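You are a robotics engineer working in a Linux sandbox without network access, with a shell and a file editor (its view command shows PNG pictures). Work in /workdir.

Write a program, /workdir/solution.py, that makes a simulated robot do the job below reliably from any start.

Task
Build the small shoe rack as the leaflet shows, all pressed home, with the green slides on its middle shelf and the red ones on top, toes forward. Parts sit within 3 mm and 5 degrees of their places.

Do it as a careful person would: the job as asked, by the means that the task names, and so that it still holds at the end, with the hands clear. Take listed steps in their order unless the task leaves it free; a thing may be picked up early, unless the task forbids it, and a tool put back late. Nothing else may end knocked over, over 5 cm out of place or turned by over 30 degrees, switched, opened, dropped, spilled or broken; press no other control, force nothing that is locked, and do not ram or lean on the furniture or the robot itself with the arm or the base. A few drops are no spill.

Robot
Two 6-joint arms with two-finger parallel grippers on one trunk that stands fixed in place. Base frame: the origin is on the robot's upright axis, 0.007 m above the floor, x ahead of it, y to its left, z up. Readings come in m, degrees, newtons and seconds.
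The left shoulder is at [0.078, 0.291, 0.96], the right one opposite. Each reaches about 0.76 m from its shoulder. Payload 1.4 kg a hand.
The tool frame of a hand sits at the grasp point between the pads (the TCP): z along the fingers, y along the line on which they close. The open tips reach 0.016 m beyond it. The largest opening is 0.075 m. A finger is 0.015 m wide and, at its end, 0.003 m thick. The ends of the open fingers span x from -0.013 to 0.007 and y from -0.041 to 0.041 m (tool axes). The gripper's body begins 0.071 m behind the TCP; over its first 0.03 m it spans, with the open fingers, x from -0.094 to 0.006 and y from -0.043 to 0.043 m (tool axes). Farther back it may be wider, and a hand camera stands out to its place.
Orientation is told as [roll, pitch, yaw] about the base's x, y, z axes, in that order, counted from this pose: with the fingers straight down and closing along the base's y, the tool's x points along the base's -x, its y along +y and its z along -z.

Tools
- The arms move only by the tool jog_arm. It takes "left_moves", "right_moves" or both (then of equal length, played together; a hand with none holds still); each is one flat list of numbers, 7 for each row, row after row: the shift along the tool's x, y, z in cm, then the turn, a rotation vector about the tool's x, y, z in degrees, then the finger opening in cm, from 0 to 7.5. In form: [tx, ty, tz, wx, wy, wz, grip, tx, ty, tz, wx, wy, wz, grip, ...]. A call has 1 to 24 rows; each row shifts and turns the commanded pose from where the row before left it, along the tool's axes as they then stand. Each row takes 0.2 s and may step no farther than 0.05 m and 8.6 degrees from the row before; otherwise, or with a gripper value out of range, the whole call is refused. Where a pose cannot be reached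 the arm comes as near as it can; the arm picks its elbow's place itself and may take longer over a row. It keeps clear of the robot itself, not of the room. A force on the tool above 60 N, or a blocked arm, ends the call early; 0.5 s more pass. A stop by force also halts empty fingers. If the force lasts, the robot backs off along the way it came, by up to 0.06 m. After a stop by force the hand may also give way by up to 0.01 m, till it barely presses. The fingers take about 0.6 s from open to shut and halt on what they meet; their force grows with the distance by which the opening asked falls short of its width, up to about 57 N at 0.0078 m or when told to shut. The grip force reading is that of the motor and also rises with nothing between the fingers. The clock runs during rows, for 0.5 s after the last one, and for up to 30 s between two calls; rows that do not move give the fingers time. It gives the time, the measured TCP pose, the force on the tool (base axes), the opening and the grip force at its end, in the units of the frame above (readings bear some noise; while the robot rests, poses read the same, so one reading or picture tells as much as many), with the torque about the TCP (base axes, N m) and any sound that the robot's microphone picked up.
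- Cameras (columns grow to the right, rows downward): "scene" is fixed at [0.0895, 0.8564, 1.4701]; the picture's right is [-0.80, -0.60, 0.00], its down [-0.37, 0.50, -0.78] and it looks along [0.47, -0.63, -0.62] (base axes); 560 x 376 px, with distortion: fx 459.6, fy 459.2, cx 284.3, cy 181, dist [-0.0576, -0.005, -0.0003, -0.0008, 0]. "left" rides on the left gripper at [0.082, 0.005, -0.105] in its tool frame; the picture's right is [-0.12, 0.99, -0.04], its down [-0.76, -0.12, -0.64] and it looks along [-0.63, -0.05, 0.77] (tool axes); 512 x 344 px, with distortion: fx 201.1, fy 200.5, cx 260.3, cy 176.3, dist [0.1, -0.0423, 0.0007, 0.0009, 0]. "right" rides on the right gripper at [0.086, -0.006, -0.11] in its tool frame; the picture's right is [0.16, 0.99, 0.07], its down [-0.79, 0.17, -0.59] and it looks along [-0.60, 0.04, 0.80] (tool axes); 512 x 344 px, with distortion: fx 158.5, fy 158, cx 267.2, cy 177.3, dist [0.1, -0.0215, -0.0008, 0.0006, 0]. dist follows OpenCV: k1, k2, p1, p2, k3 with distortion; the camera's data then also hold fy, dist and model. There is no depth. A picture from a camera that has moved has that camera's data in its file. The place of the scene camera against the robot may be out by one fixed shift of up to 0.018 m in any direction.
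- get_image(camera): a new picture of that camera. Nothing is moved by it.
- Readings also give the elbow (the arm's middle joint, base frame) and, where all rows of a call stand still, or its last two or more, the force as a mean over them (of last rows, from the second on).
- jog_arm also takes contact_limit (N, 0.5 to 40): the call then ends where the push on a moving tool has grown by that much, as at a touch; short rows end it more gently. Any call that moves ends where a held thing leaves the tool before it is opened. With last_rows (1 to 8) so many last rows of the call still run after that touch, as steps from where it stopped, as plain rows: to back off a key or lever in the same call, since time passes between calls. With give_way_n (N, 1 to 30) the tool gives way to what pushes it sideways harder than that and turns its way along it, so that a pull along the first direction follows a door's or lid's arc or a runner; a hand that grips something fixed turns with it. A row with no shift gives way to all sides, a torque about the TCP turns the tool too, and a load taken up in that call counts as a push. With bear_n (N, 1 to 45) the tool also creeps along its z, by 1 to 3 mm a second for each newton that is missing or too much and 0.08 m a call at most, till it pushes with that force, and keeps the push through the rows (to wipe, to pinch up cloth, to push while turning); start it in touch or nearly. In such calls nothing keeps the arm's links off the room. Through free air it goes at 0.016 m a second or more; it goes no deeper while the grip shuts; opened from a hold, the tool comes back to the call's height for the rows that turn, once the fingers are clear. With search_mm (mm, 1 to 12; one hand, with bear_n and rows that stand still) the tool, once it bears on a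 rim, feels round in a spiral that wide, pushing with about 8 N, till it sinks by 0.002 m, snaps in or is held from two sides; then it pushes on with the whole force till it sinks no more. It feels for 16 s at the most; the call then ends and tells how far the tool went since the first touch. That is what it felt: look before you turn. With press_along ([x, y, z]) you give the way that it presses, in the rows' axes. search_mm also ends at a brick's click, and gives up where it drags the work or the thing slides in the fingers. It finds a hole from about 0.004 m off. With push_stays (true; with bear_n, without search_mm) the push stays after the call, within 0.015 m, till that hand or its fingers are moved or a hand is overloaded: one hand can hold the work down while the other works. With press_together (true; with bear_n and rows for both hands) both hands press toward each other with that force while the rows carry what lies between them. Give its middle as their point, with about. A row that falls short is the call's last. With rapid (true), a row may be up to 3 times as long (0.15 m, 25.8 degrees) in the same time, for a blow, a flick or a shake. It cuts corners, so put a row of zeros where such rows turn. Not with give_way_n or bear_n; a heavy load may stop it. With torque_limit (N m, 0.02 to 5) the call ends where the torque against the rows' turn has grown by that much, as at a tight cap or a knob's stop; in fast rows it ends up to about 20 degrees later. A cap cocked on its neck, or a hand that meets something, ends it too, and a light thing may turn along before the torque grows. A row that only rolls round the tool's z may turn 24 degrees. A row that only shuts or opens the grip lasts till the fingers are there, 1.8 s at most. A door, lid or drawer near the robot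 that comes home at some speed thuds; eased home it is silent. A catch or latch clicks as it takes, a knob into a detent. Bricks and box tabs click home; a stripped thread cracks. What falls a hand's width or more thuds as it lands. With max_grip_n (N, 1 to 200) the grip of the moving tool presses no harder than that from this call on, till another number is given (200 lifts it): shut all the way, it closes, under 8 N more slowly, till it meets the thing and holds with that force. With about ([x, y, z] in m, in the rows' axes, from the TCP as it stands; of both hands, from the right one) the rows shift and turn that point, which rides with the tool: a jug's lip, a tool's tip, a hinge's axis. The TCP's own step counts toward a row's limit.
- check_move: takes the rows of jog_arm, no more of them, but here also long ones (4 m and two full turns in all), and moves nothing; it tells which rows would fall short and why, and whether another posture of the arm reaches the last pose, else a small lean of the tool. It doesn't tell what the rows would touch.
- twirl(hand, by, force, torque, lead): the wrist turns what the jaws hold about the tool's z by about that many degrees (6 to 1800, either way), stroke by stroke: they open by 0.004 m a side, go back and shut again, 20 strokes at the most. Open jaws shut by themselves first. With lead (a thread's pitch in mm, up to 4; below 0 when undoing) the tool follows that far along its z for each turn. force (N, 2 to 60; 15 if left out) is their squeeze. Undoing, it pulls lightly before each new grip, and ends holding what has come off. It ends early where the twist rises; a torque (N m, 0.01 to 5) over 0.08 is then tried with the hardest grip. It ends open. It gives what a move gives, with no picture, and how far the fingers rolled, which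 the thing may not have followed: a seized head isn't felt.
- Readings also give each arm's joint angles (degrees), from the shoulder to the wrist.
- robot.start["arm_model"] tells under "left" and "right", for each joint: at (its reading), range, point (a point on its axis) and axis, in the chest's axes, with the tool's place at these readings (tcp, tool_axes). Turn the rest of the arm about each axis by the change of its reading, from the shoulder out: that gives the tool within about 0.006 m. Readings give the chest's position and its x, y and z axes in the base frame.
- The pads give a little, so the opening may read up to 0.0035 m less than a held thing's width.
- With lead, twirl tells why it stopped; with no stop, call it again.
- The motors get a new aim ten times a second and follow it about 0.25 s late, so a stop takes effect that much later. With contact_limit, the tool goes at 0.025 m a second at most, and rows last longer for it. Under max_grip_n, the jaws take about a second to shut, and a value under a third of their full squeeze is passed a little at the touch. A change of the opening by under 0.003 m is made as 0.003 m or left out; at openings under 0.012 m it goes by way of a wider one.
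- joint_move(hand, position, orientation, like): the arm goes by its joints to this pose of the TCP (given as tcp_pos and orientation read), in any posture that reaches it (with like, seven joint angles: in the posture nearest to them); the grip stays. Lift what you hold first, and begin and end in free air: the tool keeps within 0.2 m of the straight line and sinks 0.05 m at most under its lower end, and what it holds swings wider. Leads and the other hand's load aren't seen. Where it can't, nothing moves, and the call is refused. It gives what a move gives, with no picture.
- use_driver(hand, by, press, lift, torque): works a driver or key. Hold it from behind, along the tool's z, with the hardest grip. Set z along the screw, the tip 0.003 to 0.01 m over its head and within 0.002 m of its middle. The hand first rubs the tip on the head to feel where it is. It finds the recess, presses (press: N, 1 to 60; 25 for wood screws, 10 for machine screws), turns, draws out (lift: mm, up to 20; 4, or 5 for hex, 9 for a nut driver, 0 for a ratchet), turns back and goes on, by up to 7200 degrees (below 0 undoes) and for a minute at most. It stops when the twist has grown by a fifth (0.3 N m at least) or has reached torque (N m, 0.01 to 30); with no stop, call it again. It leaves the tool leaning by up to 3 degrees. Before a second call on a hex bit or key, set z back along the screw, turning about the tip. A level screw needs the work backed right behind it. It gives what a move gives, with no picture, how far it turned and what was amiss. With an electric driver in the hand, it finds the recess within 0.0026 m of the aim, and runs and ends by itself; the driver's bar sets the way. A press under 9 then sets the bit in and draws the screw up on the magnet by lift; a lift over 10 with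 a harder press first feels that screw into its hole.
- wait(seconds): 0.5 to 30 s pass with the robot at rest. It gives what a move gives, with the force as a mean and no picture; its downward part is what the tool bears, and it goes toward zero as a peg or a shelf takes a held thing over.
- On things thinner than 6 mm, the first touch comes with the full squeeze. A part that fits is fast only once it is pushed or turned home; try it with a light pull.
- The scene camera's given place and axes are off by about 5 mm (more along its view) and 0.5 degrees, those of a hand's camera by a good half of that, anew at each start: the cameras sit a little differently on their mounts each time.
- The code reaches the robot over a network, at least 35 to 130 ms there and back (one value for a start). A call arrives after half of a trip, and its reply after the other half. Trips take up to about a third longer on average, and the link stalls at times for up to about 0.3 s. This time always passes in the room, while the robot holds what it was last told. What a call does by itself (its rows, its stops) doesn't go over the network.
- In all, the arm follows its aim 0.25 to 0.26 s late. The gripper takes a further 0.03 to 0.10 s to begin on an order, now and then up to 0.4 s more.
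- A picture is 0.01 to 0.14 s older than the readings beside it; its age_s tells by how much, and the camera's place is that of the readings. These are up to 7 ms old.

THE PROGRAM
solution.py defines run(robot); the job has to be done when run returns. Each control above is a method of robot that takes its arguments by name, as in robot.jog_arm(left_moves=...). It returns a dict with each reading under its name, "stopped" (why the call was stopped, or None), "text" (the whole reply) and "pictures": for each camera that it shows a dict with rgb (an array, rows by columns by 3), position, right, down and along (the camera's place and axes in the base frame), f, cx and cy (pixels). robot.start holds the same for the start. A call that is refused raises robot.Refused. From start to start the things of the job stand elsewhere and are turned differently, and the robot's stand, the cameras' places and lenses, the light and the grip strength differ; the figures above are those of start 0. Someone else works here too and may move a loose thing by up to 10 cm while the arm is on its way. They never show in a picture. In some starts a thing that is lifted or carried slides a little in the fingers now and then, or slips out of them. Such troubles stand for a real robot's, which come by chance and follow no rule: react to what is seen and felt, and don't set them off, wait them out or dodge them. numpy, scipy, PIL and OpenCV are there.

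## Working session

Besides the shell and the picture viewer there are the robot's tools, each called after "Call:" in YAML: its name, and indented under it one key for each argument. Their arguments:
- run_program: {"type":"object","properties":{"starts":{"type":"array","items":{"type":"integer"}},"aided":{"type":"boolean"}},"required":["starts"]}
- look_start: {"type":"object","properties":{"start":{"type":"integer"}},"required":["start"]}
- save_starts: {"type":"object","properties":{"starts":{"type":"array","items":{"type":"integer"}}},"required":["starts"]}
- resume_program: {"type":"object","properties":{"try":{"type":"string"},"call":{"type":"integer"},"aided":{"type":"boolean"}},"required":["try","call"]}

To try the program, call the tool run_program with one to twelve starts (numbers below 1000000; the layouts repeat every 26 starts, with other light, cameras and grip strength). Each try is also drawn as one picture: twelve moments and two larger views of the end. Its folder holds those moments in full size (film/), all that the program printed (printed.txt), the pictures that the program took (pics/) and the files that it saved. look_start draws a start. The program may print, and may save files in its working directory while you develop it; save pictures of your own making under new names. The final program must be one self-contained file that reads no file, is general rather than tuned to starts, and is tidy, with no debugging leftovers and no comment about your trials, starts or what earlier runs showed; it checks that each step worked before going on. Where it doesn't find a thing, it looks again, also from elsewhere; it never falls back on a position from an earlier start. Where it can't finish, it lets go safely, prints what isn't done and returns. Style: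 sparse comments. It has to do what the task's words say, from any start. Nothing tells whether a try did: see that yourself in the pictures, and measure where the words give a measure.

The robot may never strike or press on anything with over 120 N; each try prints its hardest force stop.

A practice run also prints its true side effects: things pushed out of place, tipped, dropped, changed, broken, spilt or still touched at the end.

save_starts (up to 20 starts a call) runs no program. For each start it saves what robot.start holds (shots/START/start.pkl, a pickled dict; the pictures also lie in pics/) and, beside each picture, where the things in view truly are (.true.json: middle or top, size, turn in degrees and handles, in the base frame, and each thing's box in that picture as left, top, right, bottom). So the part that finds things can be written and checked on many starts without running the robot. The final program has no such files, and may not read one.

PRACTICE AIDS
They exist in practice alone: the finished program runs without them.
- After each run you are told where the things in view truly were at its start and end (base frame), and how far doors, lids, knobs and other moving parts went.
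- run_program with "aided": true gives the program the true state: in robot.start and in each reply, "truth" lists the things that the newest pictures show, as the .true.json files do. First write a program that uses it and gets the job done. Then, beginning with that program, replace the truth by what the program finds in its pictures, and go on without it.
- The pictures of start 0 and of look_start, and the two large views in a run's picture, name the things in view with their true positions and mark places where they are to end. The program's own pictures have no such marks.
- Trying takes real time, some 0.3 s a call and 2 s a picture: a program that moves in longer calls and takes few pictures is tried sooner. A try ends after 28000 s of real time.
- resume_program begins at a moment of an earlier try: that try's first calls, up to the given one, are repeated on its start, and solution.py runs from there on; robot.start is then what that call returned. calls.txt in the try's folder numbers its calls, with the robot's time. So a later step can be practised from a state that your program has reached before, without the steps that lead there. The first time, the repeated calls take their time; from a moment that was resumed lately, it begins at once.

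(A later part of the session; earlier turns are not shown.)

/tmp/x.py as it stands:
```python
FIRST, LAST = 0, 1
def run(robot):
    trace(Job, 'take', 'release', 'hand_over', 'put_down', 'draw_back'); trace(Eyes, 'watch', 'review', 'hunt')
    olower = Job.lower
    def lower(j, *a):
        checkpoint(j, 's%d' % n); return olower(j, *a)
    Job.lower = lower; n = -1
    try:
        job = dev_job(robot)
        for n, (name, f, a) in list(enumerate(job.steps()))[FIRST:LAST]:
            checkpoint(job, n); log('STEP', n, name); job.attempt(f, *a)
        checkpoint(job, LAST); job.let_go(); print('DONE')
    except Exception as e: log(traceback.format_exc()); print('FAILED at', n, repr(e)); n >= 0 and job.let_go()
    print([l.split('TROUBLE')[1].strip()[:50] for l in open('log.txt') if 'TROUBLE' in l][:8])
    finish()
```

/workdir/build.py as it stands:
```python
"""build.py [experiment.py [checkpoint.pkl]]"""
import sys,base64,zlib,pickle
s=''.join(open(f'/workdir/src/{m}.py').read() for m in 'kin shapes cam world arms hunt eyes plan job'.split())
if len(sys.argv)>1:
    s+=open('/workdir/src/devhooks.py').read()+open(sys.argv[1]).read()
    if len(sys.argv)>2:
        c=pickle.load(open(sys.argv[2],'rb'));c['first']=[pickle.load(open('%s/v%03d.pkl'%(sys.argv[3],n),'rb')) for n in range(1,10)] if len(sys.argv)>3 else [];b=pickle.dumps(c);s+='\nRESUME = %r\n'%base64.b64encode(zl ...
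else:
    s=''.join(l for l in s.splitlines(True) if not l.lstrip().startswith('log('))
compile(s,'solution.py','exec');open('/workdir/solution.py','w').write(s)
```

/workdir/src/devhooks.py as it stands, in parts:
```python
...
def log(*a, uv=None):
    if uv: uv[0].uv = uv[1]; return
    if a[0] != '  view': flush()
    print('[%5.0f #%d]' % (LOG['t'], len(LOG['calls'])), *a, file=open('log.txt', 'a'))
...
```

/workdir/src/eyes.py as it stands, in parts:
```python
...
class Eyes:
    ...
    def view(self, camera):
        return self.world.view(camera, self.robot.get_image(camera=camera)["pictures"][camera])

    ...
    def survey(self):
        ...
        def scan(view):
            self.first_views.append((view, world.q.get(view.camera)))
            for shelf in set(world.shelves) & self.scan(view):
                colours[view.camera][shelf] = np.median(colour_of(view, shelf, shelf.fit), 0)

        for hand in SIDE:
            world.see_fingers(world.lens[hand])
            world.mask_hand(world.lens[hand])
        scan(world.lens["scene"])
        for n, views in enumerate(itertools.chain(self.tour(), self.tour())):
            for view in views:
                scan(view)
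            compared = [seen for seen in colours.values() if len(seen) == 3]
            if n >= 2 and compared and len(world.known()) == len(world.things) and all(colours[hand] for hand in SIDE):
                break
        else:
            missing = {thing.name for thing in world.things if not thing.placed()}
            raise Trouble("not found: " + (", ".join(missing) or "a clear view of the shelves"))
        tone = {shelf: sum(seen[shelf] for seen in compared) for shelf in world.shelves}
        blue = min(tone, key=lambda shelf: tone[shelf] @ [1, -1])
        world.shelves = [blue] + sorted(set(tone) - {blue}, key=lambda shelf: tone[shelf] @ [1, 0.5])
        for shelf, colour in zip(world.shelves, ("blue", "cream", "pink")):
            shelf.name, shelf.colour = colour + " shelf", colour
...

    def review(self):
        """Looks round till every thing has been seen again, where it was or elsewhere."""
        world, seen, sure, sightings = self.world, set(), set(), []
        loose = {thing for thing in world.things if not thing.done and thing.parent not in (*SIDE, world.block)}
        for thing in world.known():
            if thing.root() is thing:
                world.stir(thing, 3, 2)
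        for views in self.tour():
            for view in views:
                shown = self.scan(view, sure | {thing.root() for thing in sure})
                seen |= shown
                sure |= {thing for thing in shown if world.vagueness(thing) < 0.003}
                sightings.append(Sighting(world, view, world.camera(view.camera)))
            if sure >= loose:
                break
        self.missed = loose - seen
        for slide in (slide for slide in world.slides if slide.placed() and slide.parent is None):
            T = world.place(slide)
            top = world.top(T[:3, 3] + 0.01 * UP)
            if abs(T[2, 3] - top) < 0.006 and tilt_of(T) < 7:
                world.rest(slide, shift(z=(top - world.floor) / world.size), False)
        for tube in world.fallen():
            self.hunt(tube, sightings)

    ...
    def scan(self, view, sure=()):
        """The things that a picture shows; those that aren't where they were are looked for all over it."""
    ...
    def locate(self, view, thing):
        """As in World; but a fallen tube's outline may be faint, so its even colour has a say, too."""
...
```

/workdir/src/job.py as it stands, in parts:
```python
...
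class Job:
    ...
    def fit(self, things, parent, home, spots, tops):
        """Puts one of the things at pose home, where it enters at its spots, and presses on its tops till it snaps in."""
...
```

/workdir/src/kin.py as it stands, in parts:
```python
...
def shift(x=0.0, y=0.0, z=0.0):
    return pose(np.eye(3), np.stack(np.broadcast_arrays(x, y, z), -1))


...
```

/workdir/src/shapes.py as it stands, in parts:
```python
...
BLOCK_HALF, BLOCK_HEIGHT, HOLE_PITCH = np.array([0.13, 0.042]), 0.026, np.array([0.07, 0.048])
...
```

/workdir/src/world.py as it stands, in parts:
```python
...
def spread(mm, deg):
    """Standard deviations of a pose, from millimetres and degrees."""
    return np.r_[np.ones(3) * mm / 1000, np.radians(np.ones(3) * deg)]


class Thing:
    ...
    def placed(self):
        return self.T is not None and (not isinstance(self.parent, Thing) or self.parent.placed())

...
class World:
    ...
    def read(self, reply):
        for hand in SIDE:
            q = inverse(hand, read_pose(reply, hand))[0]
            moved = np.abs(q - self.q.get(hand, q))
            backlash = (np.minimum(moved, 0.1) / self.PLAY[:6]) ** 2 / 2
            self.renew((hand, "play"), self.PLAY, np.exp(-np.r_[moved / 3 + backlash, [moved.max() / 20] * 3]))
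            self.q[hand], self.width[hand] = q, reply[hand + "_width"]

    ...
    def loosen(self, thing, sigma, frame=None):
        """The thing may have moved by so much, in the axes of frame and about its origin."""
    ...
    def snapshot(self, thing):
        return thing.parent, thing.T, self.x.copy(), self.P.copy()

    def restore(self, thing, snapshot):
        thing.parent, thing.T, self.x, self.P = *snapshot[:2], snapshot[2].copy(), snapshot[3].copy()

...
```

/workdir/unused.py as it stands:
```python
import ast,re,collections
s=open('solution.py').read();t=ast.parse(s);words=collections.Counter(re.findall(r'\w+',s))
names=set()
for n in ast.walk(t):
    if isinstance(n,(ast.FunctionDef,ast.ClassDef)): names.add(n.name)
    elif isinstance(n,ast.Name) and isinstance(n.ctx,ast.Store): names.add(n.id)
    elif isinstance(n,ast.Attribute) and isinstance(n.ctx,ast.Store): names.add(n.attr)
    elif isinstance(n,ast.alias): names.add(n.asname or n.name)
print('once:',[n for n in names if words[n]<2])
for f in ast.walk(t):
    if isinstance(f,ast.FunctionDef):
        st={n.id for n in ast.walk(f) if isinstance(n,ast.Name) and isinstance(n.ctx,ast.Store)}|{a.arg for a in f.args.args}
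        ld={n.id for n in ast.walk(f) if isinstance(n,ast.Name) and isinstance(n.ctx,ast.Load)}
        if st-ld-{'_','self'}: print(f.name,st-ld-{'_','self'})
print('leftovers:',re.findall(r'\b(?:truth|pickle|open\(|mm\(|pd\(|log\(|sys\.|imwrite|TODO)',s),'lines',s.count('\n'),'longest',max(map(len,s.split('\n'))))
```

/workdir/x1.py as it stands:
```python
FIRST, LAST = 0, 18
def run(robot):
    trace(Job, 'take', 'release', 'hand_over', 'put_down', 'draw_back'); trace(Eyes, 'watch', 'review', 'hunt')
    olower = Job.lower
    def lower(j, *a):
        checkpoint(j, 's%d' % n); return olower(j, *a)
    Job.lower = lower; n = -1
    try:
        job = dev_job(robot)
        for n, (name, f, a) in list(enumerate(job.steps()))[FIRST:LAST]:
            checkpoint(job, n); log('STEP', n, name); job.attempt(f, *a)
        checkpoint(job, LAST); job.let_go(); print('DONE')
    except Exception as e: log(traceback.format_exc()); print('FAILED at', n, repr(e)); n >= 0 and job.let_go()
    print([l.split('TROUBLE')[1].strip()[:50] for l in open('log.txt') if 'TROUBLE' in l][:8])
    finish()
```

```bash
cd /workdir && python - <<'E'
p='src/eyes.py';s=open(p).read()
a='''            for view in views:
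                scan(view)
            compared ='''
assert s.count(a)==1
s=s.replace(a,'''            for view in views:
                scan(view)
            if world.block.placed():
                self.check_block([view for view in views if view.camera in self.gauged])
            compared =''')
a='''    def review(self):
'''
assert s.count(a)==1
s=s.replace(a,'''    def check_block(self, views):
        """With one end hidden, the block may seem to lie a row of tubes farther along; keeps what suits the pictures best."""
        world, block = self.world, self.world.block
        before = world.snapshot(block)
        best = 0, before
        for rows in (0, 1, -1):
            block.T = block.T @ shift(rows * HOLE_PITCH[0] * world.size)
            world.loosen(block, spread([4, 4, 1.5], [0.7, 0.7, 2]))
            fits = [block.fit for view in views if world.locate(view, block)]
            merit = sum(fit.count * fit.share ** 4 for fit in fits)
            log("block", rows, round(merit))
            if merit > best[0] and any(fit.share > 0.75 * abs(rows) for fit in fits):
                best = merit, world.snapshot(block) if rows else before
            world.restore(block, before)
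        world.restore(block, best[1])

'''+a)
open(p,'w').write(s)
E
sed 's/FIRST, LAST = 0, 18/FIRST, LAST = 0, 0/; s/job.let_go(); print(.DONE.)/print(compare(job.world, robot.start["truth"]))/' x1.py > /tmp/x.py && python build.py /tmp/x.py
```

```text
(no output)
```

Call:
run_program:
  starts: [281,21,47,73,99,69]
  aided: true

```text
start 281: the program ran to its end; ended at 28 s after 17 calls; force stops 0; side effects: none; picture: runs/070_start281/film.png
truly, at the start (base frame, m): small blue shelf middle [0.434, 0.135, 0.758], turned -74.0 degrees; small green slide middle [0.187, 0.508, 0.769], turned -180.0 degrees; small green slide middle [0.562, -0.217, 0.769], turned 17.0 degrees; small red slide middle [0.385, -0.266, 0.769], turned 2.0 degrees; small red slide middle [0.364, 0.524, 0.769], turned 7.0 degrees; small cream shelf middle [0.327, 0.383, 0.758], turned 8.0 degrees; small pink shelf middle [0.438, -0.117, 0.758], turned -166.0 degrees; short tube middle [0.322, -0.005, 0.814], turned 11.0 degrees; short tube middle [0.274, -0.016, 0.814], turned 59.0 degrees; short tube middle [0.306, 0.065, 0.814], turned -100.0 degrees; short tube middle [0.258, 0.054, 0.814], turned -168.0 degrees; short tube middle [0.29, 0.135, 0.814], turned 118.0 degrees; short tube middle [0.242, 0.124, 0.814], turned 68.0 degrees; short tube middle [0.274, 0.205, 0.814], turned 158.0 degrees; short tube middle [0.226, 0.194, 0.814], turned -108.0 degrees; tube block middle [0.274, 0.095, 0.756], turned 103.0 degrees
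truly, at the end (base frame, m): small blue shelf middle [0.434, 0.135, 0.758], turned -74.0 degrees; small green slide middle [0.187, 0.508, 0.769], turned -180.0 degrees; small green slide middle [0.562, -0.217, 0.769], turned 17.0 degrees; small red slide middle [0.385, -0.266, 0.769], turned 2.0 degrees; small red slide middle [0.364, 0.524, 0.769], turned 7.0 degrees; small cream shelf middle [0.327, 0.383, 0.758], turned 8.0 degrees; small pink shelf middle [0.438, -0.117, 0.758], turned -166.0 degrees; short tube middle [0.322, -0.005, 0.814], turned 11.0 degrees; short tube middle [0.274, -0.016, 0.814], turned 59.0 degrees; short tube middle [0.306, 0.065, 0.814], turned -100.0 degrees; short tube middle [0.258, 0.054, 0.814], turned -168.0 degrees; short tube middle [0.29, 0.135, 0.814], turned 118.0 degrees; short tube middle [0.242, 0.124, 0.814], turned 68.0 degrees; short tube middle [0.274, 0.205, 0.814], turned 158.0 degrees; short tube middle [0.226, 0.194, 0.814], turned -108.0 degrees; tube block middle [0.274, 0.095, 0.756], turned 103.0 degrees
cre [ 2. -5.  7.] -0.8 | blu [-2. -5.  6.] -0.8 | pin [-7. -4.  6.] -1.5 | tub [-1. -2.  5.] -1.0 | gre [-10.  -6.   6.] -0.7 | gre [ 6. -4.  6.] -0.9 | red [-7. -2.  6.] -1.5 | red [ 5. -8.  6.] -0.4
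[]
cpu 14 MB 178

start 21: the program ran to its end; ended at 31 s after 17 calls; force stops 0; side effects: none; picture: runs/070_start21/film.png
truly, at the start (base frame, m): small blue shelf middle [0.434, 0.135, 0.758], turned -74.0 degrees; small green slide middle [0.187, 0.508, 0.769], turned -180.0 degrees; small green slide middle [0.562, -0.217, 0.769], turned 17.0 degrees; small red slide middle [0.385, -0.266, 0.769], turned 2.0 degrees; small red slide middle [0.364, 0.524, 0.769], turned 7.0 degrees; small cream shelf middle [0.327, 0.383, 0.758], turned 8.0 degrees; small pink shelf middle [0.438, -0.117, 0.758], turned -166.0 degrees; short tube middle [0.322, -0.005, 0.814], turned 11.0 degrees; short tube middle [0.274, -0.016, 0.814], turned 59.0 degrees; short tube middle [0.306, 0.065, 0.814], turned -100.0 degrees; short tube middle [0.258, 0.054, 0.814], turned -168.0 degrees; short tube middle [0.29, 0.135, 0.814], turned 118.0 degrees; short tube middle [0.242, 0.124, 0.814], turned 68.0 degrees; short tube middle [0.274, 0.205, 0.814], turned 158.0 degrees; short tube middle [0.226, 0.194, 0.814], turned -108.0 degrees; tube block middle [0.274, 0.095, 0.756], turned 103.0 degrees
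truly, at the end (base frame, m): small blue shelf middle [0.434, 0.135, 0.758], turned -74.0 degrees; small green slide middle [0.187, 0.508, 0.769], turned -180.0 degrees; small green slide middle [0.562, -0.217, 0.769], turned 17.0 degrees; small red slide middle [0.385, -0.266, 0.769], turned 2.0 degrees; small red slide middle [0.364, 0.524, 0.769], turned 7.0 degrees; small cream shelf middle [0.327, 0.383, 0.758], turned 8.0 degrees; small pink shelf middle [0.438, -0.117, 0.758], turned -166.0 degrees; short tube middle [0.322, -0.005, 0.814], turned 11.0 degrees; short tube middle [0.274, -0.016, 0.814], turned 59.0 degrees; short tube middle [0.306, 0.065, 0.814], turned -100.0 degrees; short tube middle [0.258, 0.054, 0.814], turned -168.0 degrees; short tube middle [0.29, 0.135, 0.814], turned 118.0 degrees; short tube middle [0.242, 0.124, 0.814], turned 68.0 degrees; short tube middle [0.274, 0.205, 0.814], turned 158.0 degrees; short tube middle [0.226, 0.194, 0.814], turned -108.0 degrees; tube block middle [0.274, 0.095, 0.756], turned 103.0 degrees
cre [ 2. -4.  6.] -0.5 | blu [-2. -3.  6.] -0.6 | pin [-5. -2.  6.] -1.2 | tub [-1. -1.  5.] -0.9 | gre [ 5. -3.  5.] -0.4 | gre [-7. -4.  5.] -1.0 | red [ 4. -6.  5.] -0.5 | red [-6. -1.  5.] -1.6
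[]
cpu 16 MB 178

start 47: the program ran to its end; ended at 28 s after 17 calls; force stops 0; side effects: none; picture: runs/070_start47/film.png
truly, at the start (base frame, m): small blue shelf middle [0.434, 0.135, 0.758], turned -74.0 degrees; small green slide middle [0.187, 0.508, 0.769], turned -180.0 degrees; small green slide middle [0.562, -0.217, 0.769], turned 17.0 degrees; small red slide middle [0.385, -0.266, 0.769], turned 2.0 degrees; small red slide middle [0.364, 0.524, 0.769], turned 7.0 degrees; small cream shelf middle [0.327, 0.383, 0.758], turned 8.0 degrees; small pink shelf middle [0.438, -0.117, 0.758], turned -166.0 degrees; short tube middle [0.322, -0.005, 0.814], turned 11.0 degrees; short tube middle [0.274, -0.016, 0.814], turned 59.0 degrees; short tube middle [0.306, 0.065, 0.814], turned -100.0 degrees; short tube middle [0.258, 0.054, 0.814], turned -168.0 degrees; short tube middle [0.29, 0.135, 0.814], turned 118.0 degrees; short tube middle [0.242, 0.124, 0.814], turned 68.0 degrees; short tube middle [0.274, 0.205, 0.814], turned 158.0 degrees; short tube middle [0.226, 0.194, 0.814], turned -108.0 degrees; tube block middle [0.274, 0.095, 0.756], turned 103.0 degrees
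truly, at the end (base frame, m): small blue shelf middle [0.434, 0.135, 0.758], turned -74.0 degrees; small green slide middle [0.187, 0.508, 0.769], turned -180.0 degrees; small green slide middle [0.562, -0.217, 0.769], turned 17.0 degrees; small red slide middle [0.385, -0.266, 0.769], turned 2.0 degrees; small red slide middle [0.364, 0.524, 0.769], turned 7.0 degrees; small cream shelf middle [0.327, 0.383, 0.758], turned 8.0 degrees; small pink shelf middle [0.438, -0.117, 0.758], turned -166.0 degrees; short tube middle [0.322, -0.005, 0.814], turned 11.0 degrees; short tube middle [0.274, -0.016, 0.814], turned 59.0 degrees; short tube middle [0.306, 0.065, 0.814], turned -100.0 degrees; short tube middle [0.258, 0.054, 0.814], turned -168.0 degrees; short tube middle [0.29, 0.135, 0.814], turned 118.0 degrees; short tube middle [0.242, 0.124, 0.814], turned 68.0 degrees; short tube middle [0.274, 0.205, 0.814], turned 158.0 degrees; short tube middle [0.226, 0.194, 0.814], turned -108.0 degrees; tube block middle [0.274, 0.095, 0.756], turned 103.0 degrees
pin [-4. -3.  6.] -1.4 | cre [ 4. -5.  6.] -0.7 | blu [ 0. -4.  6.] -0.7 | tub [ 2. -2.  6.] -1.1 | gre [ 8. -4.  5.] -0.2 | gre [-6. -5.  5.] -1.0 | red [ 6. -7.  5.] -0.6 | red [-5. -2.  6.] -1.6
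[]
cpu 13 MB 178

start 73: the program ran to its end; ended at 30 s after 17 calls; force stops 0; side effects: none; picture: runs/070_start73/film.png
truly, at the start (base frame, m): small blue shelf middle [0.434, 0.135, 0.758], turned -74.0 degrees; small green slide middle [0.187, 0.508, 0.769], turned -180.0 degrees; small green slide middle [0.562, -0.217, 0.769], turned 17.0 degrees; small red slide middle [0.385, -0.266, 0.769], turned 2.0 degrees; small red slide middle [0.364, 0.524, 0.769], turned 7.0 degrees; small cream shelf middle [0.327, 0.383, 0.758], turned 8.0 degrees; small pink shelf middle [0.438, -0.117, 0.758], turned -166.0 degrees; short tube middle [0.322, -0.005, 0.814], turned 11.0 degrees; short tube middle [0.274, -0.016, 0.814], turned 59.0 degrees; short tube middle [0.306, 0.065, 0.814], turned -100.0 degrees; short tube middle [0.258, 0.054, 0.814], turned -168.0 degrees; short tube middle [0.29, 0.135, 0.814], turned 118.0 degrees; short tube middle [0.242, 0.124, 0.814], turned 68.0 degrees; short tube middle [0.274, 0.205, 0.814], turned 158.0 degrees; short tube middle [0.226, 0.194, 0.814], turned -108.0 degrees; tube block middle [0.274, 0.095, 0.756], turned 103.0 degrees
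truly, at the end (base frame, m): small blue shelf middle [0.434, 0.135, 0.758], turned -74.0 degrees; small green slide middle [0.187, 0.508, 0.769], turned -180.0 degrees; small green slide middle [0.562, -0.217, 0.769], turned 17.0 degrees; small red slide middle [0.385, -0.266, 0.769], turned 2.0 degrees; small red slide middle [0.364, 0.524, 0.769], turned 7.0 degrees; small cream shelf middle [0.327, 0.383, 0.758], turned 8.0 degrees; small pink shelf middle [0.438, -0.117, 0.758], turned -166.0 degrees; short tube middle [0.322, -0.005, 0.814], turned 11.0 degrees; short tube middle [0.274, -0.016, 0.814], turned 59.0 degrees; short tube middle [0.306, 0.065, 0.814], turned -100.0 degrees; short tube middle [0.258, 0.054, 0.814], turned -168.0 degrees; short tube middle [0.29, 0.135, 0.814], turned 118.0 degrees; short tube middle [0.242, 0.124, 0.814], turned 68.0 degrees; short tube middle [0.274, 0.205, 0.814], turned 158.0 degrees; short tube middle [0.226, 0.194, 0.814], turned -108.0 degrees; tube block middle [0.274, 0.095, 0.756], turned 103.0 degrees
cre [ 1. -5.  6.] -0.7 | blu [-3. -4.  6.] -0.6 | pin [-6. -2.  6.] -1.2 | tub [-1. -2.  7.] -0.9 | gre [ 5. -3.  6.] -0.7 | gre [-8. -4.  6.] -1.1 | red [ 3. -7.  6.] -0.3 | red [-7. -1.  6.] -1.6
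[]
cpu 14 MB 178

start 99: the program ran to its end; ended at 54 s after 22 calls; force stops 0; side effects: none; picture: runs/070_start99/film.png
truly, at the start (base frame, m): small blue shelf middle [0.434, 0.135, 0.758], turned -74.0 degrees; small green slide middle [0.187, 0.508, 0.769], turned -180.0 degrees; small green slide middle [0.562, -0.217, 0.769], turned 17.0 degrees; small red slide middle [0.385, -0.266, 0.769], turned 2.0 degrees; small red slide middle [0.364, 0.524, 0.769], turned 7.0 degrees; small cream shelf middle [0.327, 0.383, 0.758], turned 8.0 degrees; small pink shelf middle [0.438, -0.117, 0.758], turned -166.0 degrees; short tube middle [0.322, -0.005, 0.814], turned 11.0 degrees; short tube middle [0.274, -0.016, 0.814], turned 59.0 degrees; short tube middle [0.306, 0.065, 0.814], turned -100.0 degrees; short tube middle [0.258, 0.054, 0.814], turned -168.0 degrees; short tube middle [0.29, 0.135, 0.814], turned 118.0 degrees; short tube middle [0.242, 0.124, 0.814], turned 68.0 degrees; short tube middle [0.274, 0.205, 0.814], turned 158.0 degrees; short tube middle [0.226, 0.194, 0.814], turned -108.0 degrees; tube block middle [0.274, 0.095, 0.756], turned 103.0 degrees
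truly, at the end (base frame, m): small blue shelf middle [0.434, 0.135, 0.758], turned -74.0 degrees; small green slide middle [0.187, 0.508, 0.769], turned -180.0 degrees; small green slide middle [0.562, -0.217, 0.769], turned 17.0 degrees; small red slide middle [0.385, -0.266, 0.769], turned 2.0 degrees; small red slide middle [0.364, 0.524, 0.769], turned 7.0 degrees; small cream shelf middle [0.327, 0.383, 0.758], turned 8.0 degrees; small pink shelf middle [0.438, -0.117, 0.758], turned -166.0 degrees; short tube middle [0.322, -0.005, 0.814], turned 11.0 degrees; short tube middle [0.274, -0.016, 0.814], turned 59.0 degrees; short tube middle [0.306, 0.065, 0.814], turned -100.0 degrees; short tube middle [0.258, 0.054, 0.814], turned -168.0 degrees; short tube middle [0.29, 0.135, 0.814], turned 118.0 degrees; short tube middle [0.242, 0.124, 0.814], turned 68.0 degrees; short tube middle [0.274, 0.205, 0.814], turned 158.0 degrees; short tube middle [0.226, 0.194, 0.814], turned -108.0 degrees; rack leaflet middle [0.68, 0.443, 0.857], turned -76.0 degrees
blu [-2. -5.  6.] -0.7 | cre [ 2. -4.  6.] -0.7 | pin [-6. -4.  6.] -1.3 | tub [-2. -2.  6.] -0.9 | gre [ 6. -2.  5.] -0.8 | gre [-8. -6.  5.] -1.2 | red [ 5. -6.  5.] -0.0 | red [-7. -2.  5.] -1.5
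[]
cpu 37 MB 221

start 69: the program ran to its end; ended at 42 s after 17 calls; force stops 0; side effects: none; picture: runs/070_start69/film.png
truly, at the start (base frame, m): small blue shelf middle [0.442, 0.171, 0.763], turned -93.0 degrees; small green slide middle [0.314, -0.231, 0.773], turned 20.0 degrees; small green slide middle [0.282, 0.541, 0.773], turned 179.0 degrees; small red slide middle [0.428, 0.553, 0.773], turned -13.0 degrees; small red slide middle [0.482, -0.228, 0.773], turned 14.0 degrees; small cream shelf middle [0.345, 0.412, 0.763], turned -174.0 degrees; small pink shelf middle [0.401, -0.082, 0.763], turned 176.0 degrees; short tube middle [0.237, 0.252, 0.819], turned 30.0 degrees; short tube middle [0.286, 0.265, 0.818], turned 14.0 degrees; short tube middle [0.246, 0.188, 0.818], turned -166.0 degrees; short tube middle [0.295, 0.194, 0.818], turned 21.0 degrees; short tube middle [0.255, 0.117, 0.818], turned -161.0 degrees; short tube middle [0.303, 0.123, 0.818], turned 109.0 degrees; short tube middle [0.263, 0.046, 0.818], turned -103.0 degrees; short tube middle [0.312, 0.052, 0.818], turned -156.0 degrees; tube block middle [0.275, 0.155, 0.761], turned -83.0 degrees
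truly, at the end (base frame, m): small blue shelf middle [0.442, 0.171, 0.763], turned -93.0 degrees; small green slide middle [0.314, -0.231, 0.773], turned 20.0 degrees; small green slide middle [0.282, 0.541, 0.773], turned 179.0 degrees; small red slide middle [0.428, 0.553, 0.773], turned -13.0 degrees; small red slide middle [0.482, -0.228, 0.773], turned 14.0 degrees; small cream shelf middle [0.345, 0.412, 0.763], turned -174.0 degrees; small pink shelf middle [0.401, -0.082, 0.763], turned 176.0 degrees; short tube middle [0.237, 0.252, 0.819], turned 30.0 degrees; short tube middle [0.286, 0.265, 0.818], turned 14.0 degrees; short tube middle [0.246, 0.188, 0.818], turned -166.0 degrees; short tube middle [0.295, 0.194, 0.818], turned 21.0 degrees; short tube middle [0.255, 0.117, 0.818], turned -161.0 degrees; short tube middle [0.303, 0.123, 0.818], turned 109.0 degrees; short tube middle [0.263, 0.046, 0.818], turned -103.0 degrees; short tube middle [0.312, 0.052, 0.818], turned -156.0 degrees; tube block middle [0.275, 0.155, 0.761], turned -83.0 degrees
cre [-5.  2.  1.] 1.1 | blu [-2.  3.  1.] 0.6 | pin [1. 2. 2.] 0.5 | tub [-2.  1.  1.] 0.7 | gre [-7.  2.  2.] 1.2 | gre [4. 1. 2.] 0.9 | red [-6.  4.  2.] 0.4 | red [3. 4. 2.] 1.2
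[]
cpu 35 MB 213
```

```bash
cd /workdir && grep "] block" runs/070_start281/log.txt | tr '\n' ';'; echo; python build.py && python unused.py && cp solution.py old/final_d.py && tar czf old/src18.tgz src && diff old/final_c.py solution.py
```

```text
[   13 #7] block 0 71;[   13 #7] block 1 0;[   13 #7] block -1 157;[   21 #12] block 0 417;[   21 #12] block 1 126;[   21 #12] block -1 59;[   28 #17] block 0 192;[   28 #17] block 1 63;[   28 #17] block -1 49;
once: []
leftovers: ['log(', 'log('] lines 2392 longest 146
1522a1523,1524
>             if world.block.placed():
>                 self.check_block([view for view in views if view.camera in self.gauged])
1535a1538,1552
> 
>     def check_block(self, views):
>         """With one end hidden, the block may seem to lie a row of tubes farther along; keeps what suits the pictures best."""
>         world, block = self.world, self.world.block
>         before = world.snapshot(block)
>         best = 0, before
>         for rows in (0, 1, -1):
>             block.T = block.T @ shift(rows * HOLE_PITCH[0] * world.size)
>             world.loosen(block, spread([4, 4, 1.5], [0.7, 0.7, 2]))
>             fits = [block.fit for view in views if world.locate(view, block)]
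>             merit = sum(fit.count * fit.share ** 4 for fit in fits)
>             if merit > best[0] and any(fit.share > 0.75 * abs(rows) for fit in fits):
>                 best = merit, world.snapshot(block) if rows else before
>             world.restore(block, before)
>         world.restore(block, best[1])
```

Call:
run_program:
  starts: [286,287,288,289,290,291,292,293,294,307]

```text
start 286: the program ran to its end; ended at 1029 s after 790 calls; force stops 0; side effects: none; picture: runs/071_start286/film.png
truly, at the start (base frame, m): small blue shelf middle [0.548, 0.076, 0.759], turned -88.0 degrees; small green slide middle [0.398, 0.409, 0.769], turned 28.0 degrees; small green slide middle [0.543, 0.46, 0.769], turned -178.0 degrees; small red slide middle [0.446, -0.339, 0.769], turned 9.0 degrees; small red slide middle [0.615, -0.324, 0.769], turned 12.0 degrees; small cream shelf middle [0.532, -0.167, 0.759], turned 0.0 degrees; small pink shelf middle [0.466, 0.303, 0.759], turned -165.0 degrees; short tube middle [0.405, -0.053, 0.811], turned 18.0 degrees; short tube middle [0.359, -0.055, 0.811], turned 171.0 degrees; short tube middle [0.402, 0.014, 0.811], turned 82.0 degrees; short tube middle [0.356, 0.012, 0.811], turned -16.0 degrees; short tube middle [0.399, 0.081, 0.811], turned -179.0 degrees; short tube middle [0.353, 0.079, 0.811], turned 3.0 degrees; short tube middle [0.396, 0.148, 0.811], turned -175.0 degrees; short tube middle [0.35, 0.146, 0.811], turned -59.0 degrees; tube block middle [0.378, 0.046, 0.757], turned 93.0 degrees
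truly, at the end (base frame, m): small blue shelf middle [0.549, 0.078, 0.759], turned -89.0 degrees; small green slide middle [0.548, 0.13, 0.922], turned -179.0 degrees; small green slide middle [0.549, 0.024, 0.922], turned -179.0 degrees; small red slide middle [0.446, -0.339, 0.769], turned 9.0 degrees; small red slide middle [0.615, -0.324, 0.769], turned 12.0 degrees; small cream shelf middle [0.549, 0.078, 0.884], turned -89.0 degrees; small pink shelf middle [0.549, 0.078, 1.01], turned 91.0 degrees; short tube middle [0.611, -0.054, 0.823], turned -44.0 degrees; short tube middle [0.49, -0.055, 0.823], turned 124.0 degrees; short tube middle [0.607, 0.211, 0.823], turned -175.0 degrees; short tube middle [0.49, -0.055, 0.948], turned -63.0 degrees; short tube middle [0.487, 0.209, 0.823], turned 165.0 degrees; short tube middle [0.486, 0.209, 0.948], turned 87.0 degrees; short tube middle [0.611, -0.054, 0.948], turned 122.0 degrees; short tube middle [0.607, 0.211, 0.948], turned 44.0 degrees
Stopped because the pink shelf isn't seen where it should be. Not done: the pink shelf, a red slide, a red slide, the check of a red slide, the check of a red slide.

start 287: the program ran to its end; ended at 1016 s after 829 calls; force stops 0; side effects: none; picture: runs/071_start287/film.png
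truly, at the start (base frame, m): small blue shelf middle [0.575, 0.02, 0.762], turned -112.0 degrees; small green slide middle [0.519, 0.422, 0.772], turned 8.0 degrees; small green slide middle [0.567, -0.358, 0.772], turned 155.0 degrees; small red slide middle [0.7, 0.388, 0.772], turned 173.0 degrees; small red slide middle [0.41, -0.319, 0.772], turned 16.0 degrees; small cream shelf middle [0.579, 0.269, 0.762], turned -9.0 degrees; small pink shelf middle [0.532, -0.217, 0.762], turned -18.0 degrees; short tube middle [0.467, 0.157, 0.815], turned -175.0 degrees; short tube middle [0.51, 0.14, 0.815], turned 137.0 degrees; short tube middle [0.442, 0.094, 0.815], turned 102.0 degrees; short tube middle [0.485, 0.077, 0.815], turned 43.0 degrees; short tube middle [0.417, 0.031, 0.815], turned 92.0 degrees; short tube middle [0.46, 0.014, 0.815], turned 175.0 degrees; short tube middle [0.392, -0.032, 0.815], turned 71.0 degrees; short tube middle [0.435, -0.049, 0.815], turned 85.0 degrees
truly, at the end (base frame, m): small blue shelf middle [0.577, 0.021, 0.762], turned -112.0 degrees; small green slide middle [0.596, 0.071, 0.927], turned 158.0 degrees; small green slide middle [0.557, -0.028, 0.927], turned 157.0 degrees; small red slide middle [0.596, 0.073, 1.052], turned 156.0 degrees; small red slide middle [0.556, -0.027, 1.052], turned 159.0 degrees; small cream shelf middle [0.577, 0.021, 0.888], turned -112.0 degrees; small pink shelf middle [0.577, 0.021, 1.013], turned 68.0 degrees; short tube middle [0.683, 0.122, 0.826], turned -131.0 degrees; short tube middle [0.571, 0.167, 0.826], turned -178.0 degrees; short tube middle [0.583, -0.125, 0.826], turned 71.0 degrees; short tube middle [0.683, 0.122, 0.952], turned 58.0 degrees; short tube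 middle [0.471, -0.079, 0.826], turned 107.0 degrees; short tube middle [0.571, 0.167, 0.952], turned 159.0 degrees; short tube middle [0.471, -0.079, 0.952], turned 144.0 degrees

start 288: the program ran to its end; ended at 1150 s after 881 calls; force stops 0; side effects: none; picture: runs/071_start288/film.png
truly, at the start (base frame, m): small blue shelf middle [0.568, -0.034, 0.763], turned -93.0 degrees; small green slide middle [0.398, -0.421, 0.775], turned 7.0 degrees; small green slide middle [0.559, -0.445, 0.775], turned -162.0 degrees; small red slide middle [0.461, 0.385, 0.775], turned -139.0 degrees; small red slide middle [0.592, 0.37, 0.775], turned 12.0 degrees; small cream shelf middle [0.484, 0.224, 0.763], turned 4.0 degrees; small pink shelf middle [0.445, -0.292, 0.758], turned -180.0 degrees; short tube middle [0.421, -0.15, 0.822], turned -12.0 degrees; short tube middle [0.37, -0.15, 0.822], turned 81.0 degrees; short tube middle [0.422, -0.075, 0.822], turned -69.0 degrees; short tube middle [0.37, -0.074, 0.822], turned -57.0 degrees; short tube middle [0.423, 0.0, 0.822], turned -10.0 degrees; short tube middle [0.371, 0.001, 0.822], turned 33.0 degrees; short tube middle [0.424, 0.076, 0.822], turned -135.0 degrees; short tube middle [0.372, 0.076, 0.822], turned -146.0 degrees; tube block middle [0.397, -0.037, 0.761], turned 89.0 degrees
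truly, at the end (base frame, m): small blue shelf middle [0.568, -0.033, 0.763], turned -93.0 degrees; small green slide middle [0.566, -0.092, 0.947], turned 178.0 degrees; small green slide middle [0.571, 0.029, 0.947], turned 177.0 degrees; small red slide middle [0.572, 0.027, 1.087], turned 176.0 degrees; small red slide middle [0.566, -0.093, 1.087], turned 176.0 degrees; small cream shelf middle [0.568, -0.033, 0.904], turned -93.0 degrees; small pink shelf middle [0.568, -0.033, 1.044], turned -93.0 degrees; short tube middle [0.494, -0.178, 0.976], turned -88.0 degrees; short tube middle [0.629, -0.184, 0.976], turned 50.0 degrees; short tube middle [0.508, 0.119, 0.976], turned 4.0 degrees; short tube middle [0.494, -0.178, 0.835], turned -29.0 degrees; short tube middle [0.643, 0.113, 0.976], turned 3.0 degrees; short tube middle [0.629, -0.184, 0.835], turned -30.0 degrees; short tube middle [0.643, 0.113, 0.835], turned -47.0 degrees; short tube middle [0.508, 0.119, 0.835], turned -59.0 degrees; tube block middle [0.4, -0.037, 0.761], turned 89.0 degrees

start 289: the program ran to its end; ended at 1122 s after 837 calls; force stops 0; side effects: none; picture: runs/071_start289/film.png
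truly, at the start (base frame, m): small blue shelf middle [0.536, 0.178, 0.76], turned -82.0 degrees; small green slide middle [0.512, 0.578, 0.771], turned 5.0 degrees; small green slide middle [0.606, -0.2, 0.771], turned 1.0 degrees; small red slide middle [0.439, -0.227, 0.771], turned 1.0 degrees; small red slide middle [0.335, 0.549, 0.771], turned 5.0 degrees; small cream shelf middle [0.384, 0.427, 0.755], turned 7.0 degrees; small pink shelf middle [0.517, -0.077, 0.76], turned 7.0 degrees; short tube middle [0.41, 0.044, 0.819], turned 139.0 degrees; short tube middle [0.358, 0.043, 0.819], turned 84.0 degrees; short tube middle [0.407, 0.12, 0.819], turned 147.0 degrees; short tube middle [0.356, 0.118, 0.819], turned -152.0 degrees; short tube middle [0.405, 0.195, 0.819], turned 158.0 degrees; short tube middle [0.353, 0.193, 0.819], turned -136.0 degrees; short tube middle [0.402, 0.27, 0.819], turned -106.0 degrees; short tube middle [0.351, 0.268, 0.819], turned -6.0 degrees; tube block middle [0.38, 0.156, 0.758], turned 92.0 degrees
truly, at the end (base frame, m): small blue shelf middle [0.544, 0.179, 0.76], turned -77.0 degrees; small green slide middle [0.557, 0.12, 0.943], turned -167.0 degrees; small green slide middle [0.531, 0.237, 0.943], turned -167.0 degrees; small red slide middle [0.557, 0.12, 1.083], turned -168.0 degrees; small red slide middle [0.531, 0.238, 1.083], turned -167.0 degrees; small cream shelf middle [0.544, 0.179, 0.9], turned -78.0 degrees; small pink shelf middle [0.544, 0.179, 1.04], turned 102.0 degrees; short tube middle [0.446, 0.309, 0.972], turned 131.0 degrees; short tube middle [0.51, 0.02, 0.972], turned 111.0 degrees; short tube middle [0.578, 0.338, 0.972], turned -172.0 degrees; short tube middle [0.642,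 0.049, 0.972], turned -142.0 degrees; short tube middle [0.51, 0.02, 0.832], turned -162.0 degrees; short tube middle [0.446, 0.309, 0.832], turned -170.0 degrees; short tube middle [0.578, 0.338, 0.832], turned -65.0 degrees; short tube middle [0.642, 0.049, 0.832], turned 50.0 degrees; tube block middle [0.386, 0.155, 0.758], turned 92.0 degrees

start 290: the program ran to its end; ended at 1202 s after 919 calls; force stops 0; side effects: none; picture: runs/071_start290/film.png
truly, at the start (base frame, m): small blue shelf middle [0.597, 0.027, 0.772], turned -93.0 degrees; small green slide middle [0.497, 0.421, 0.782], turned 20.0 degrees; small green slide middle [0.583, -0.37, 0.782], turned -26.0 degrees; small red slide middle [0.436, -0.361, 0.782], turned -15.0 degrees; small red slide middle [0.668, 0.406, 0.782], turned -171.0 degrees; small cream shelf middle [0.533, -0.21, 0.772], turned -3.0 degrees; small pink shelf middle [0.592, 0.272, 0.772], turned -176.0 degrees; short tube middle [0.45, -0.081, 0.827], turned -48.0 degrees; short tube middle [0.402, -0.076, 0.827], turned 36.0 degrees; short tube middle [0.456, -0.011, 0.827], turned 125.0 degrees; short tube middle [0.408, -0.006, 0.827], turned -21.0 degrees; short tube middle [0.463, 0.059, 0.827], turned 8.0 degrees; short tube middle [0.415, 0.063, 0.827], turned -116.0 degrees; short tube middle [0.47, 0.129, 0.827], turned 24.0 degrees; short tube middle [0.422, 0.133, 0.827], turned -103.0 degrees; tube block middle [0.436, 0.026, 0.77], turned 85.0 degrees
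truly, at the end (base frame, m): small blue shelf middle [0.596, 0.027, 0.772], turned -93.0 degrees; small green slide middle [0.599, 0.084, 0.943], turned 178.0 degrees; small green slide middle [0.593, -0.03, 0.943], turned 177.0 degrees; small red slide middle [0.6, 0.083, 1.074], turned 177.0 degrees; small red slide middle [0.593, -0.028, 1.074], turned 178.0 degrees; small cream shelf middle [0.596, 0.027, 0.903], turned 88.0 degrees; small pink shelf middle [0.596, 0.027, 1.033], turned 88.0 degrees; short tube middle [0.653, -0.114, 0.839], turned -150.0 degrees; short tube middle [0.527, -0.108, 0.839], turned -67.0 degrees; short tube middle [0.665, 0.163, 0.839], turned -156.0 degrees; short tube middle [0.653, -0.114, 0.969], turned -47.0 degrees; short tube middle [0.539, 0.168, 0.839], turned 51.0 degrees; short tube middle [0.527, -0.108, 0.969], turned 144.0 degrees; short tube middle [0.539, 0.168, 0.969], turned 88.0 degrees; short tube middle [0.665, 0.163, 0.969], turned -99.0 degrees

start 291: the program ran to its end; ended at 968 s after 783 calls; force stops 0; side effects: none; picture: runs/071_start291/film.png
truly, at the start (base frame, m): small blue shelf middle [0.532, -0.069, 0.764], turned -99.0 degrees; small green slide middle [0.44, -0.453, 0.774], turned 144.0 degrees; small green slide middle [0.631, 0.295, 0.774], turned -22.0 degrees; small red slide middle [0.293, -0.4, 0.774], turned 167.0 degrees; small red slide middle [0.484, 0.34, 0.774], turned 159.0 degrees; small cream shelf middle [0.478, 0.205, 0.759], turned -13.0 degrees; small pink shelf middle [0.408, -0.297, 0.764], turned -15.0 degrees; short tube middle [0.356, -0.139, 0.818], turned -152.0 degrees; short tube middle [0.31, -0.126, 0.818], turned 9.0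 degrees; short tube middle [0.375, -0.072, 0.818], turned -153.0 degrees; short tube middle [0.329, -0.059, 0.818], turned 166.0 degrees; short tube middle [0.393, -0.005, 0.818], turned 10.0 degrees; short tube middle [0.347, 0.008, 0.818], turned -73.0 degrees; short tube middle [0.411, 0.062, 0.818], turned -91.0 degrees; short tube middle [0.365, 0.075, 0.818], turned 107.0 degrees; tube block middle [0.361, -0.032, 0.762], turned 75.0 degrees
truly, at the end (base frame, m): small blue shelf middle [0.533, -0.066, 0.764], turned -98.0 degrees; small green slide middle [0.54, -0.011, 0.933], turned 172.0 degrees; small green slide middle [0.525, -0.12, 0.933], turned 172.0 degrees; small red slide middle [0.525, -0.121, 1.062], turned 172.0 degrees; small red slide middle [0.54, -0.011, 1.062], turned 173.0 degrees; small cream shelf middle [0.533, -0.066, 0.893], turned -98.0 degrees; small pink shelf middle [0.533, -0.066, 1.022], turned 82.0 degrees; short tube middle [0.491, 0.078, 0.959], turned -100.0 degrees; short tube middle [0.452, -0.192, 0.959], turned -74.0 degrees; short tube middle [0.576, -0.21, 0.959], turned 110.0 degrees; short tube middle [0.453, -0.193, 0.83], turned 128.0 degrees; short tube middle [0.49, 0.078, 0.83], turned 31.0 degrees; short tube middle [0.614, 0.061, 0.959], turned -50.0 degrees; short tube middle [0.576, -0.21, 0.83], turned -174.0 degrees; short tube middle [0.614, 0.061, 0.83], turned 143.0 degrees; tube block middle [0.364, -0.033, 0.762], turned 74.0 degrees

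start 292: the program ran to its end; ended at 1001 s after 730 calls; force stops 0; side effects: none; picture: runs/071_start292/film.png
truly, at the start (base frame, m): small blue shelf middle [0.426, 0.019, 0.775], turned 80.0 degrees; small green slide middle [0.366, 0.446, 0.784], turned -17.0 degrees; small green slide middle [0.388, -0.333, 0.784], turned -7.0 degrees; small red slide middle [0.522, 0.411, 0.784], turned 174.0 degrees; small red slide middle [0.221, -0.331, 0.784], turned 171.0 degrees; small cream shelf middle [0.364, 0.323, 0.769], turned 171.0 degrees; small pink shelf middle [0.348, -0.21, 0.775], turned 173.0 degrees; short tube middle [0.274, -0.046, 0.826], turned -25.0 degrees; short tube middle [0.231, -0.031, 0.826], turned -79.0 degrees; short tube middle [0.295, 0.018, 0.826], turned -58.0 degrees; short tube middle [0.252, 0.032, 0.826], turned -132.0 degrees; short tube middle [0.316, 0.081, 0.826], turned 110.0 degrees; short tube middle [0.273, 0.095, 0.826], turned 48.0 degrees; short tube middle [0.338, 0.144, 0.826], turned 86.0 degrees; short tube middle [0.294, 0.159, 0.826], turned 83.0 degrees; tube block middle [0.284, 0.057, 0.773], turned 72.0 degrees
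truly, at the end (base frame, m): small blue shelf middle [0.425, 0.016, 0.775], turned 80.0 degrees; small green slide middle [0.418, -0.036, 0.937], turned 170.0 degrees; small green slide middle [0.435, 0.069, 0.937], turned 170.0 degrees; small red slide middle [0.416, -0.037, 1.061], turned 171.0 degrees; small red slide middle [0.434, 0.069, 1.061], turned 170.0 degrees; small cream shelf middle [0.425, 0.016, 0.899], turned 80.0 degrees; small pink shelf middle [0.425, 0.016, 1.023], turned -100.0 degrees; short tube middle [0.388, 0.156, 0.962], turned 59.0 degrees; short tube middle [0.344, -0.103, 0.962], turned -130.0 degrees; short tube middle [0.462, -0.123, 0.962], turned -94.0 degrees; short tube middle [0.344, -0.103, 0.838], turned 162.0 degrees; short tube middle [0.389, 0.156, 0.838], turned 74.0 degrees; short tube middle [0.506, 0.136, 0.962], turned 131.0 degrees; short tube middle [0.462, -0.123, 0.838], turned -25.0 degrees; short tube middle [0.506, 0.136, 0.838], turned 166.0 degrees

start 293: the program ran to its end; ended at 1965 s after 1720 calls; force stops 0; side effects: none; picture: runs/071_start293/film.png
truly, at the start (base frame, m): small blue shelf middle [0.552, -0.068, 0.767], turned -71.0 degrees; small green slide middle [0.426, -0.48, 0.776], turned 39.0 degrees; small green slide middle [0.539, 0.322, 0.776], turned 20.0 degrees; small red slide middle [0.379, 0.284, 0.776], turned 171.0 degrees; small red slide middle [0.726, -0.424, 0.776], turned 4.0 degrees; small cream shelf middle [0.472, 0.172, 0.767], turned -163.0 degrees; small pink shelf middle [0.524, -0.311, 0.767], turned -161.0 degrees; short tube middle [0.415, -0.195, 0.817], turned -93.0 degrees; short tube middle [0.371, -0.2, 0.817], turned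 -144.0 degrees; short tube middle [0.408, -0.131, 0.817], turned -152.0 degrees; short tube middle [0.364, -0.135, 0.817], turned -7.0 degrees; short tube middle [0.402, -0.066, 0.817], turned 72.0 degrees; short tube middle [0.357, -0.071, 0.817], turned -176.0 degrees; short tube middle [0.395, -0.002, 0.817], turned 161.0 degrees; short tube middle [0.351, -0.006, 0.817], turned 52.0 degrees; tube block middle [0.383, -0.101, 0.765], turned 96.0 degrees
truly, at the end (base frame, m): small blue shelf middle [0.537, -0.068, 0.767], turned -81.0 degrees; small green slide middle [0.529, -0.017, 0.924], turned -171.0 degrees; small green slide middle [0.545, -0.12, 0.924], turned -173.0 degrees; small red slide middle [0.529, -0.018, 1.045], turned -171.0 degrees; small red slide middle [0.545, -0.12, 1.045], turned -171.0 degrees; small cream shelf middle [0.537, -0.068, 0.887], turned 98.0 degrees; small pink shelf middle [0.537, -0.068, 1.007], turned -81.0 degrees; short tube middle [0.46, 0.049, 0.949], turned -119.0 degrees; short tube middle [0.498, -0.203, 0.949], turned 129.0 degrees; short tube middle [0.575, 0.066, 0.949], turned -148.0 degrees; short tube middle [0.46, 0.049, 0.828], turned -19.0 degrees; short tube middle [0.498, -0.203, 0.828], turned 90.0 degrees; short tube middle [0.613, -0.186, 0.949], turned 157.0 degrees; short tube middle [0.575, 0.066, 0.828], turned -137.0 degrees; short tube middle [0.613, -0.186, 0.828], turned 10.0 degrees; tube block middle [0.39, -0.098, 0.765], turned 95.0 degrees

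start 294: the program ran to its end; ended at 991 s after 841 calls; force stops 0; side effects: none; picture: runs/071_start294/film.png
truly, at the start (base frame, m): small blue shelf middle [0.487, -0.008, 0.773], turned -110.0 degrees; small green slide middle [0.414, -0.359, 0.783], turned 169.0 degrees; small green slide middle [0.63, 0.378, 0.783], turned -152.0 degrees; small red slide middle [0.276, -0.337, 0.783], turned 143.0 degrees; small red slide middle [0.442, 0.423, 0.783], turned 172.0 degrees; small cream shelf middle [0.393, -0.234, 0.773], turned -14.0 degrees; small pink shelf middle [0.473, 0.272, 0.773], turned 166.0 degrees; short tube middle [0.344, -0.04, 0.825], turned 144.0 degrees; short tube middle [0.299, -0.03, 0.825], turned -85.0 degrees; short tube middle [0.358, 0.025, 0.825], turned 127.0 degrees; short tube middle [0.313, 0.035, 0.825], turned -105.0 degrees; short tube middle [0.372, 0.091, 0.825], turned 32.0 degrees; short tube middle [0.327, 0.1, 0.825], turned 140.0 degrees; short tube middle [0.386, 0.156, 0.825], turned 168.0 degrees; short tube middle [0.341, 0.166, 0.825], turned 29.0 degrees; tube block middle [0.342, 0.063, 0.771], turned 78.0 degrees
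truly, at the end (base frame, m): small blue shelf middle [0.489, -0.005, 0.773], turned -111.0 degrees; small green slide middle [0.469, -0.055, 0.936], turned 160.0 degrees; small green slide middle [0.507, 0.045, 0.936], turned 160.0 degrees; small red slide middle [0.469, -0.056, 1.06], turned 160.0 degrees; small red slide middle [0.506, 0.045, 1.06], turned 160.0 degrees; small cream shelf middle [0.489, -0.005, 0.897], turned 70.0 degrees; small pink shelf middle [0.489, -0.005, 1.022], turned 69.0 degrees; short tube middle [0.591, 0.097, 0.837], turned -90.0 degrees; short tube middle [0.387, -0.107, 0.837], turned -49.0 degrees; short tube middle [0.499, -0.149, 0.837], turned 149.0 degrees; short tube middle [0.479, 0.139, 0.837], turned -174.0 degrees; short tube middle [0.499, -0.149, 0.961], turned -7.0 degrees; short tube middle [0.591, 0.097, 0.961], turned -168.0 degrees; short tube middle [0.387, -0.107, 0.961], turned 174.0 degrees; short tube middle [0.479, 0.139, 0.961], turned 111.0 degrees

start 307: the program ran to its end; ended at 1095 s after 819 calls; force stops 0; side effects: none; picture: runs/071_start307/film.png
truly, at the start (base frame, m): small blue shelf middle [0.434, 0.135, 0.758], turned -74.0 degrees; small green slide middle [0.187, 0.508, 0.769], turned -180.0 degrees; small green slide middle [0.562, -0.217, 0.769], turned 17.0 degrees; small red slide middle [0.385, -0.266, 0.769], turned 2.0 degrees; small red slide middle [0.364, 0.524, 0.769], turned 7.0 degrees; small cream shelf middle [0.327, 0.383, 0.758], turned 8.0 degrees; small pink shelf middle [0.438, -0.117, 0.758], turned -166.0 degrees; short tube middle [0.322, -0.005, 0.814], turned 11.0 degrees; short tube middle [0.274, -0.016, 0.814], turned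 59.0 degrees; short tube middle [0.306, 0.065, 0.814], turned -100.0 degrees; short tube middle [0.258, 0.054, 0.814], turned -168.0 degrees; short tube middle [0.29, 0.135, 0.814], turned 118.0 degrees; short tube middle [0.242, 0.124, 0.814], turned 68.0 degrees; short tube middle [0.274, 0.205, 0.814], turned 158.0 degrees; short tube middle [0.226, 0.194, 0.814], turned -108.0 degrees; tube block middle [0.274, 0.095, 0.756], turned 103.0 degrees
truly, at the end (base frame, m): small blue shelf middle [0.434, 0.14, 0.758], turned -74.0 degrees; small green slide middle [0.449, 0.085, 0.934], turned -164.0 degrees; small green slide middle [0.417, 0.196, 0.934], turned -162.0 degrees; small red slide middle [0.418, 0.195, 1.067], turned -164.0 degrees; small red slide middle [0.45, 0.086, 1.067], turned -163.0 degrees; small cream shelf middle [0.434, 0.14, 0.892], turned -74.0 degrees; small pink shelf middle [0.434, 0.14, 1.026], turned -74.0 degrees; short tube middle [0.412, -0.014, 0.961], turned -45.0 degrees; short tube middle [0.332, 0.258, 0.961], turned 168.0 degrees; short tube middle [0.456, 0.294, 0.961], turned -21.0 degrees; short tube middle [0.536, 0.022, 0.961], turned -135.0 degrees; short tube middle [0.411, -0.014, 0.827], turned 32.0 degrees; short tube middle [0.332, 0.258, 0.827], turned 27.0 degrees; short tube middle [0.535, 0.022, 0.827], turned -125.0 degrees; short tube middle [0.456, 0.294, 0.827], turned 1.0 degrees
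```

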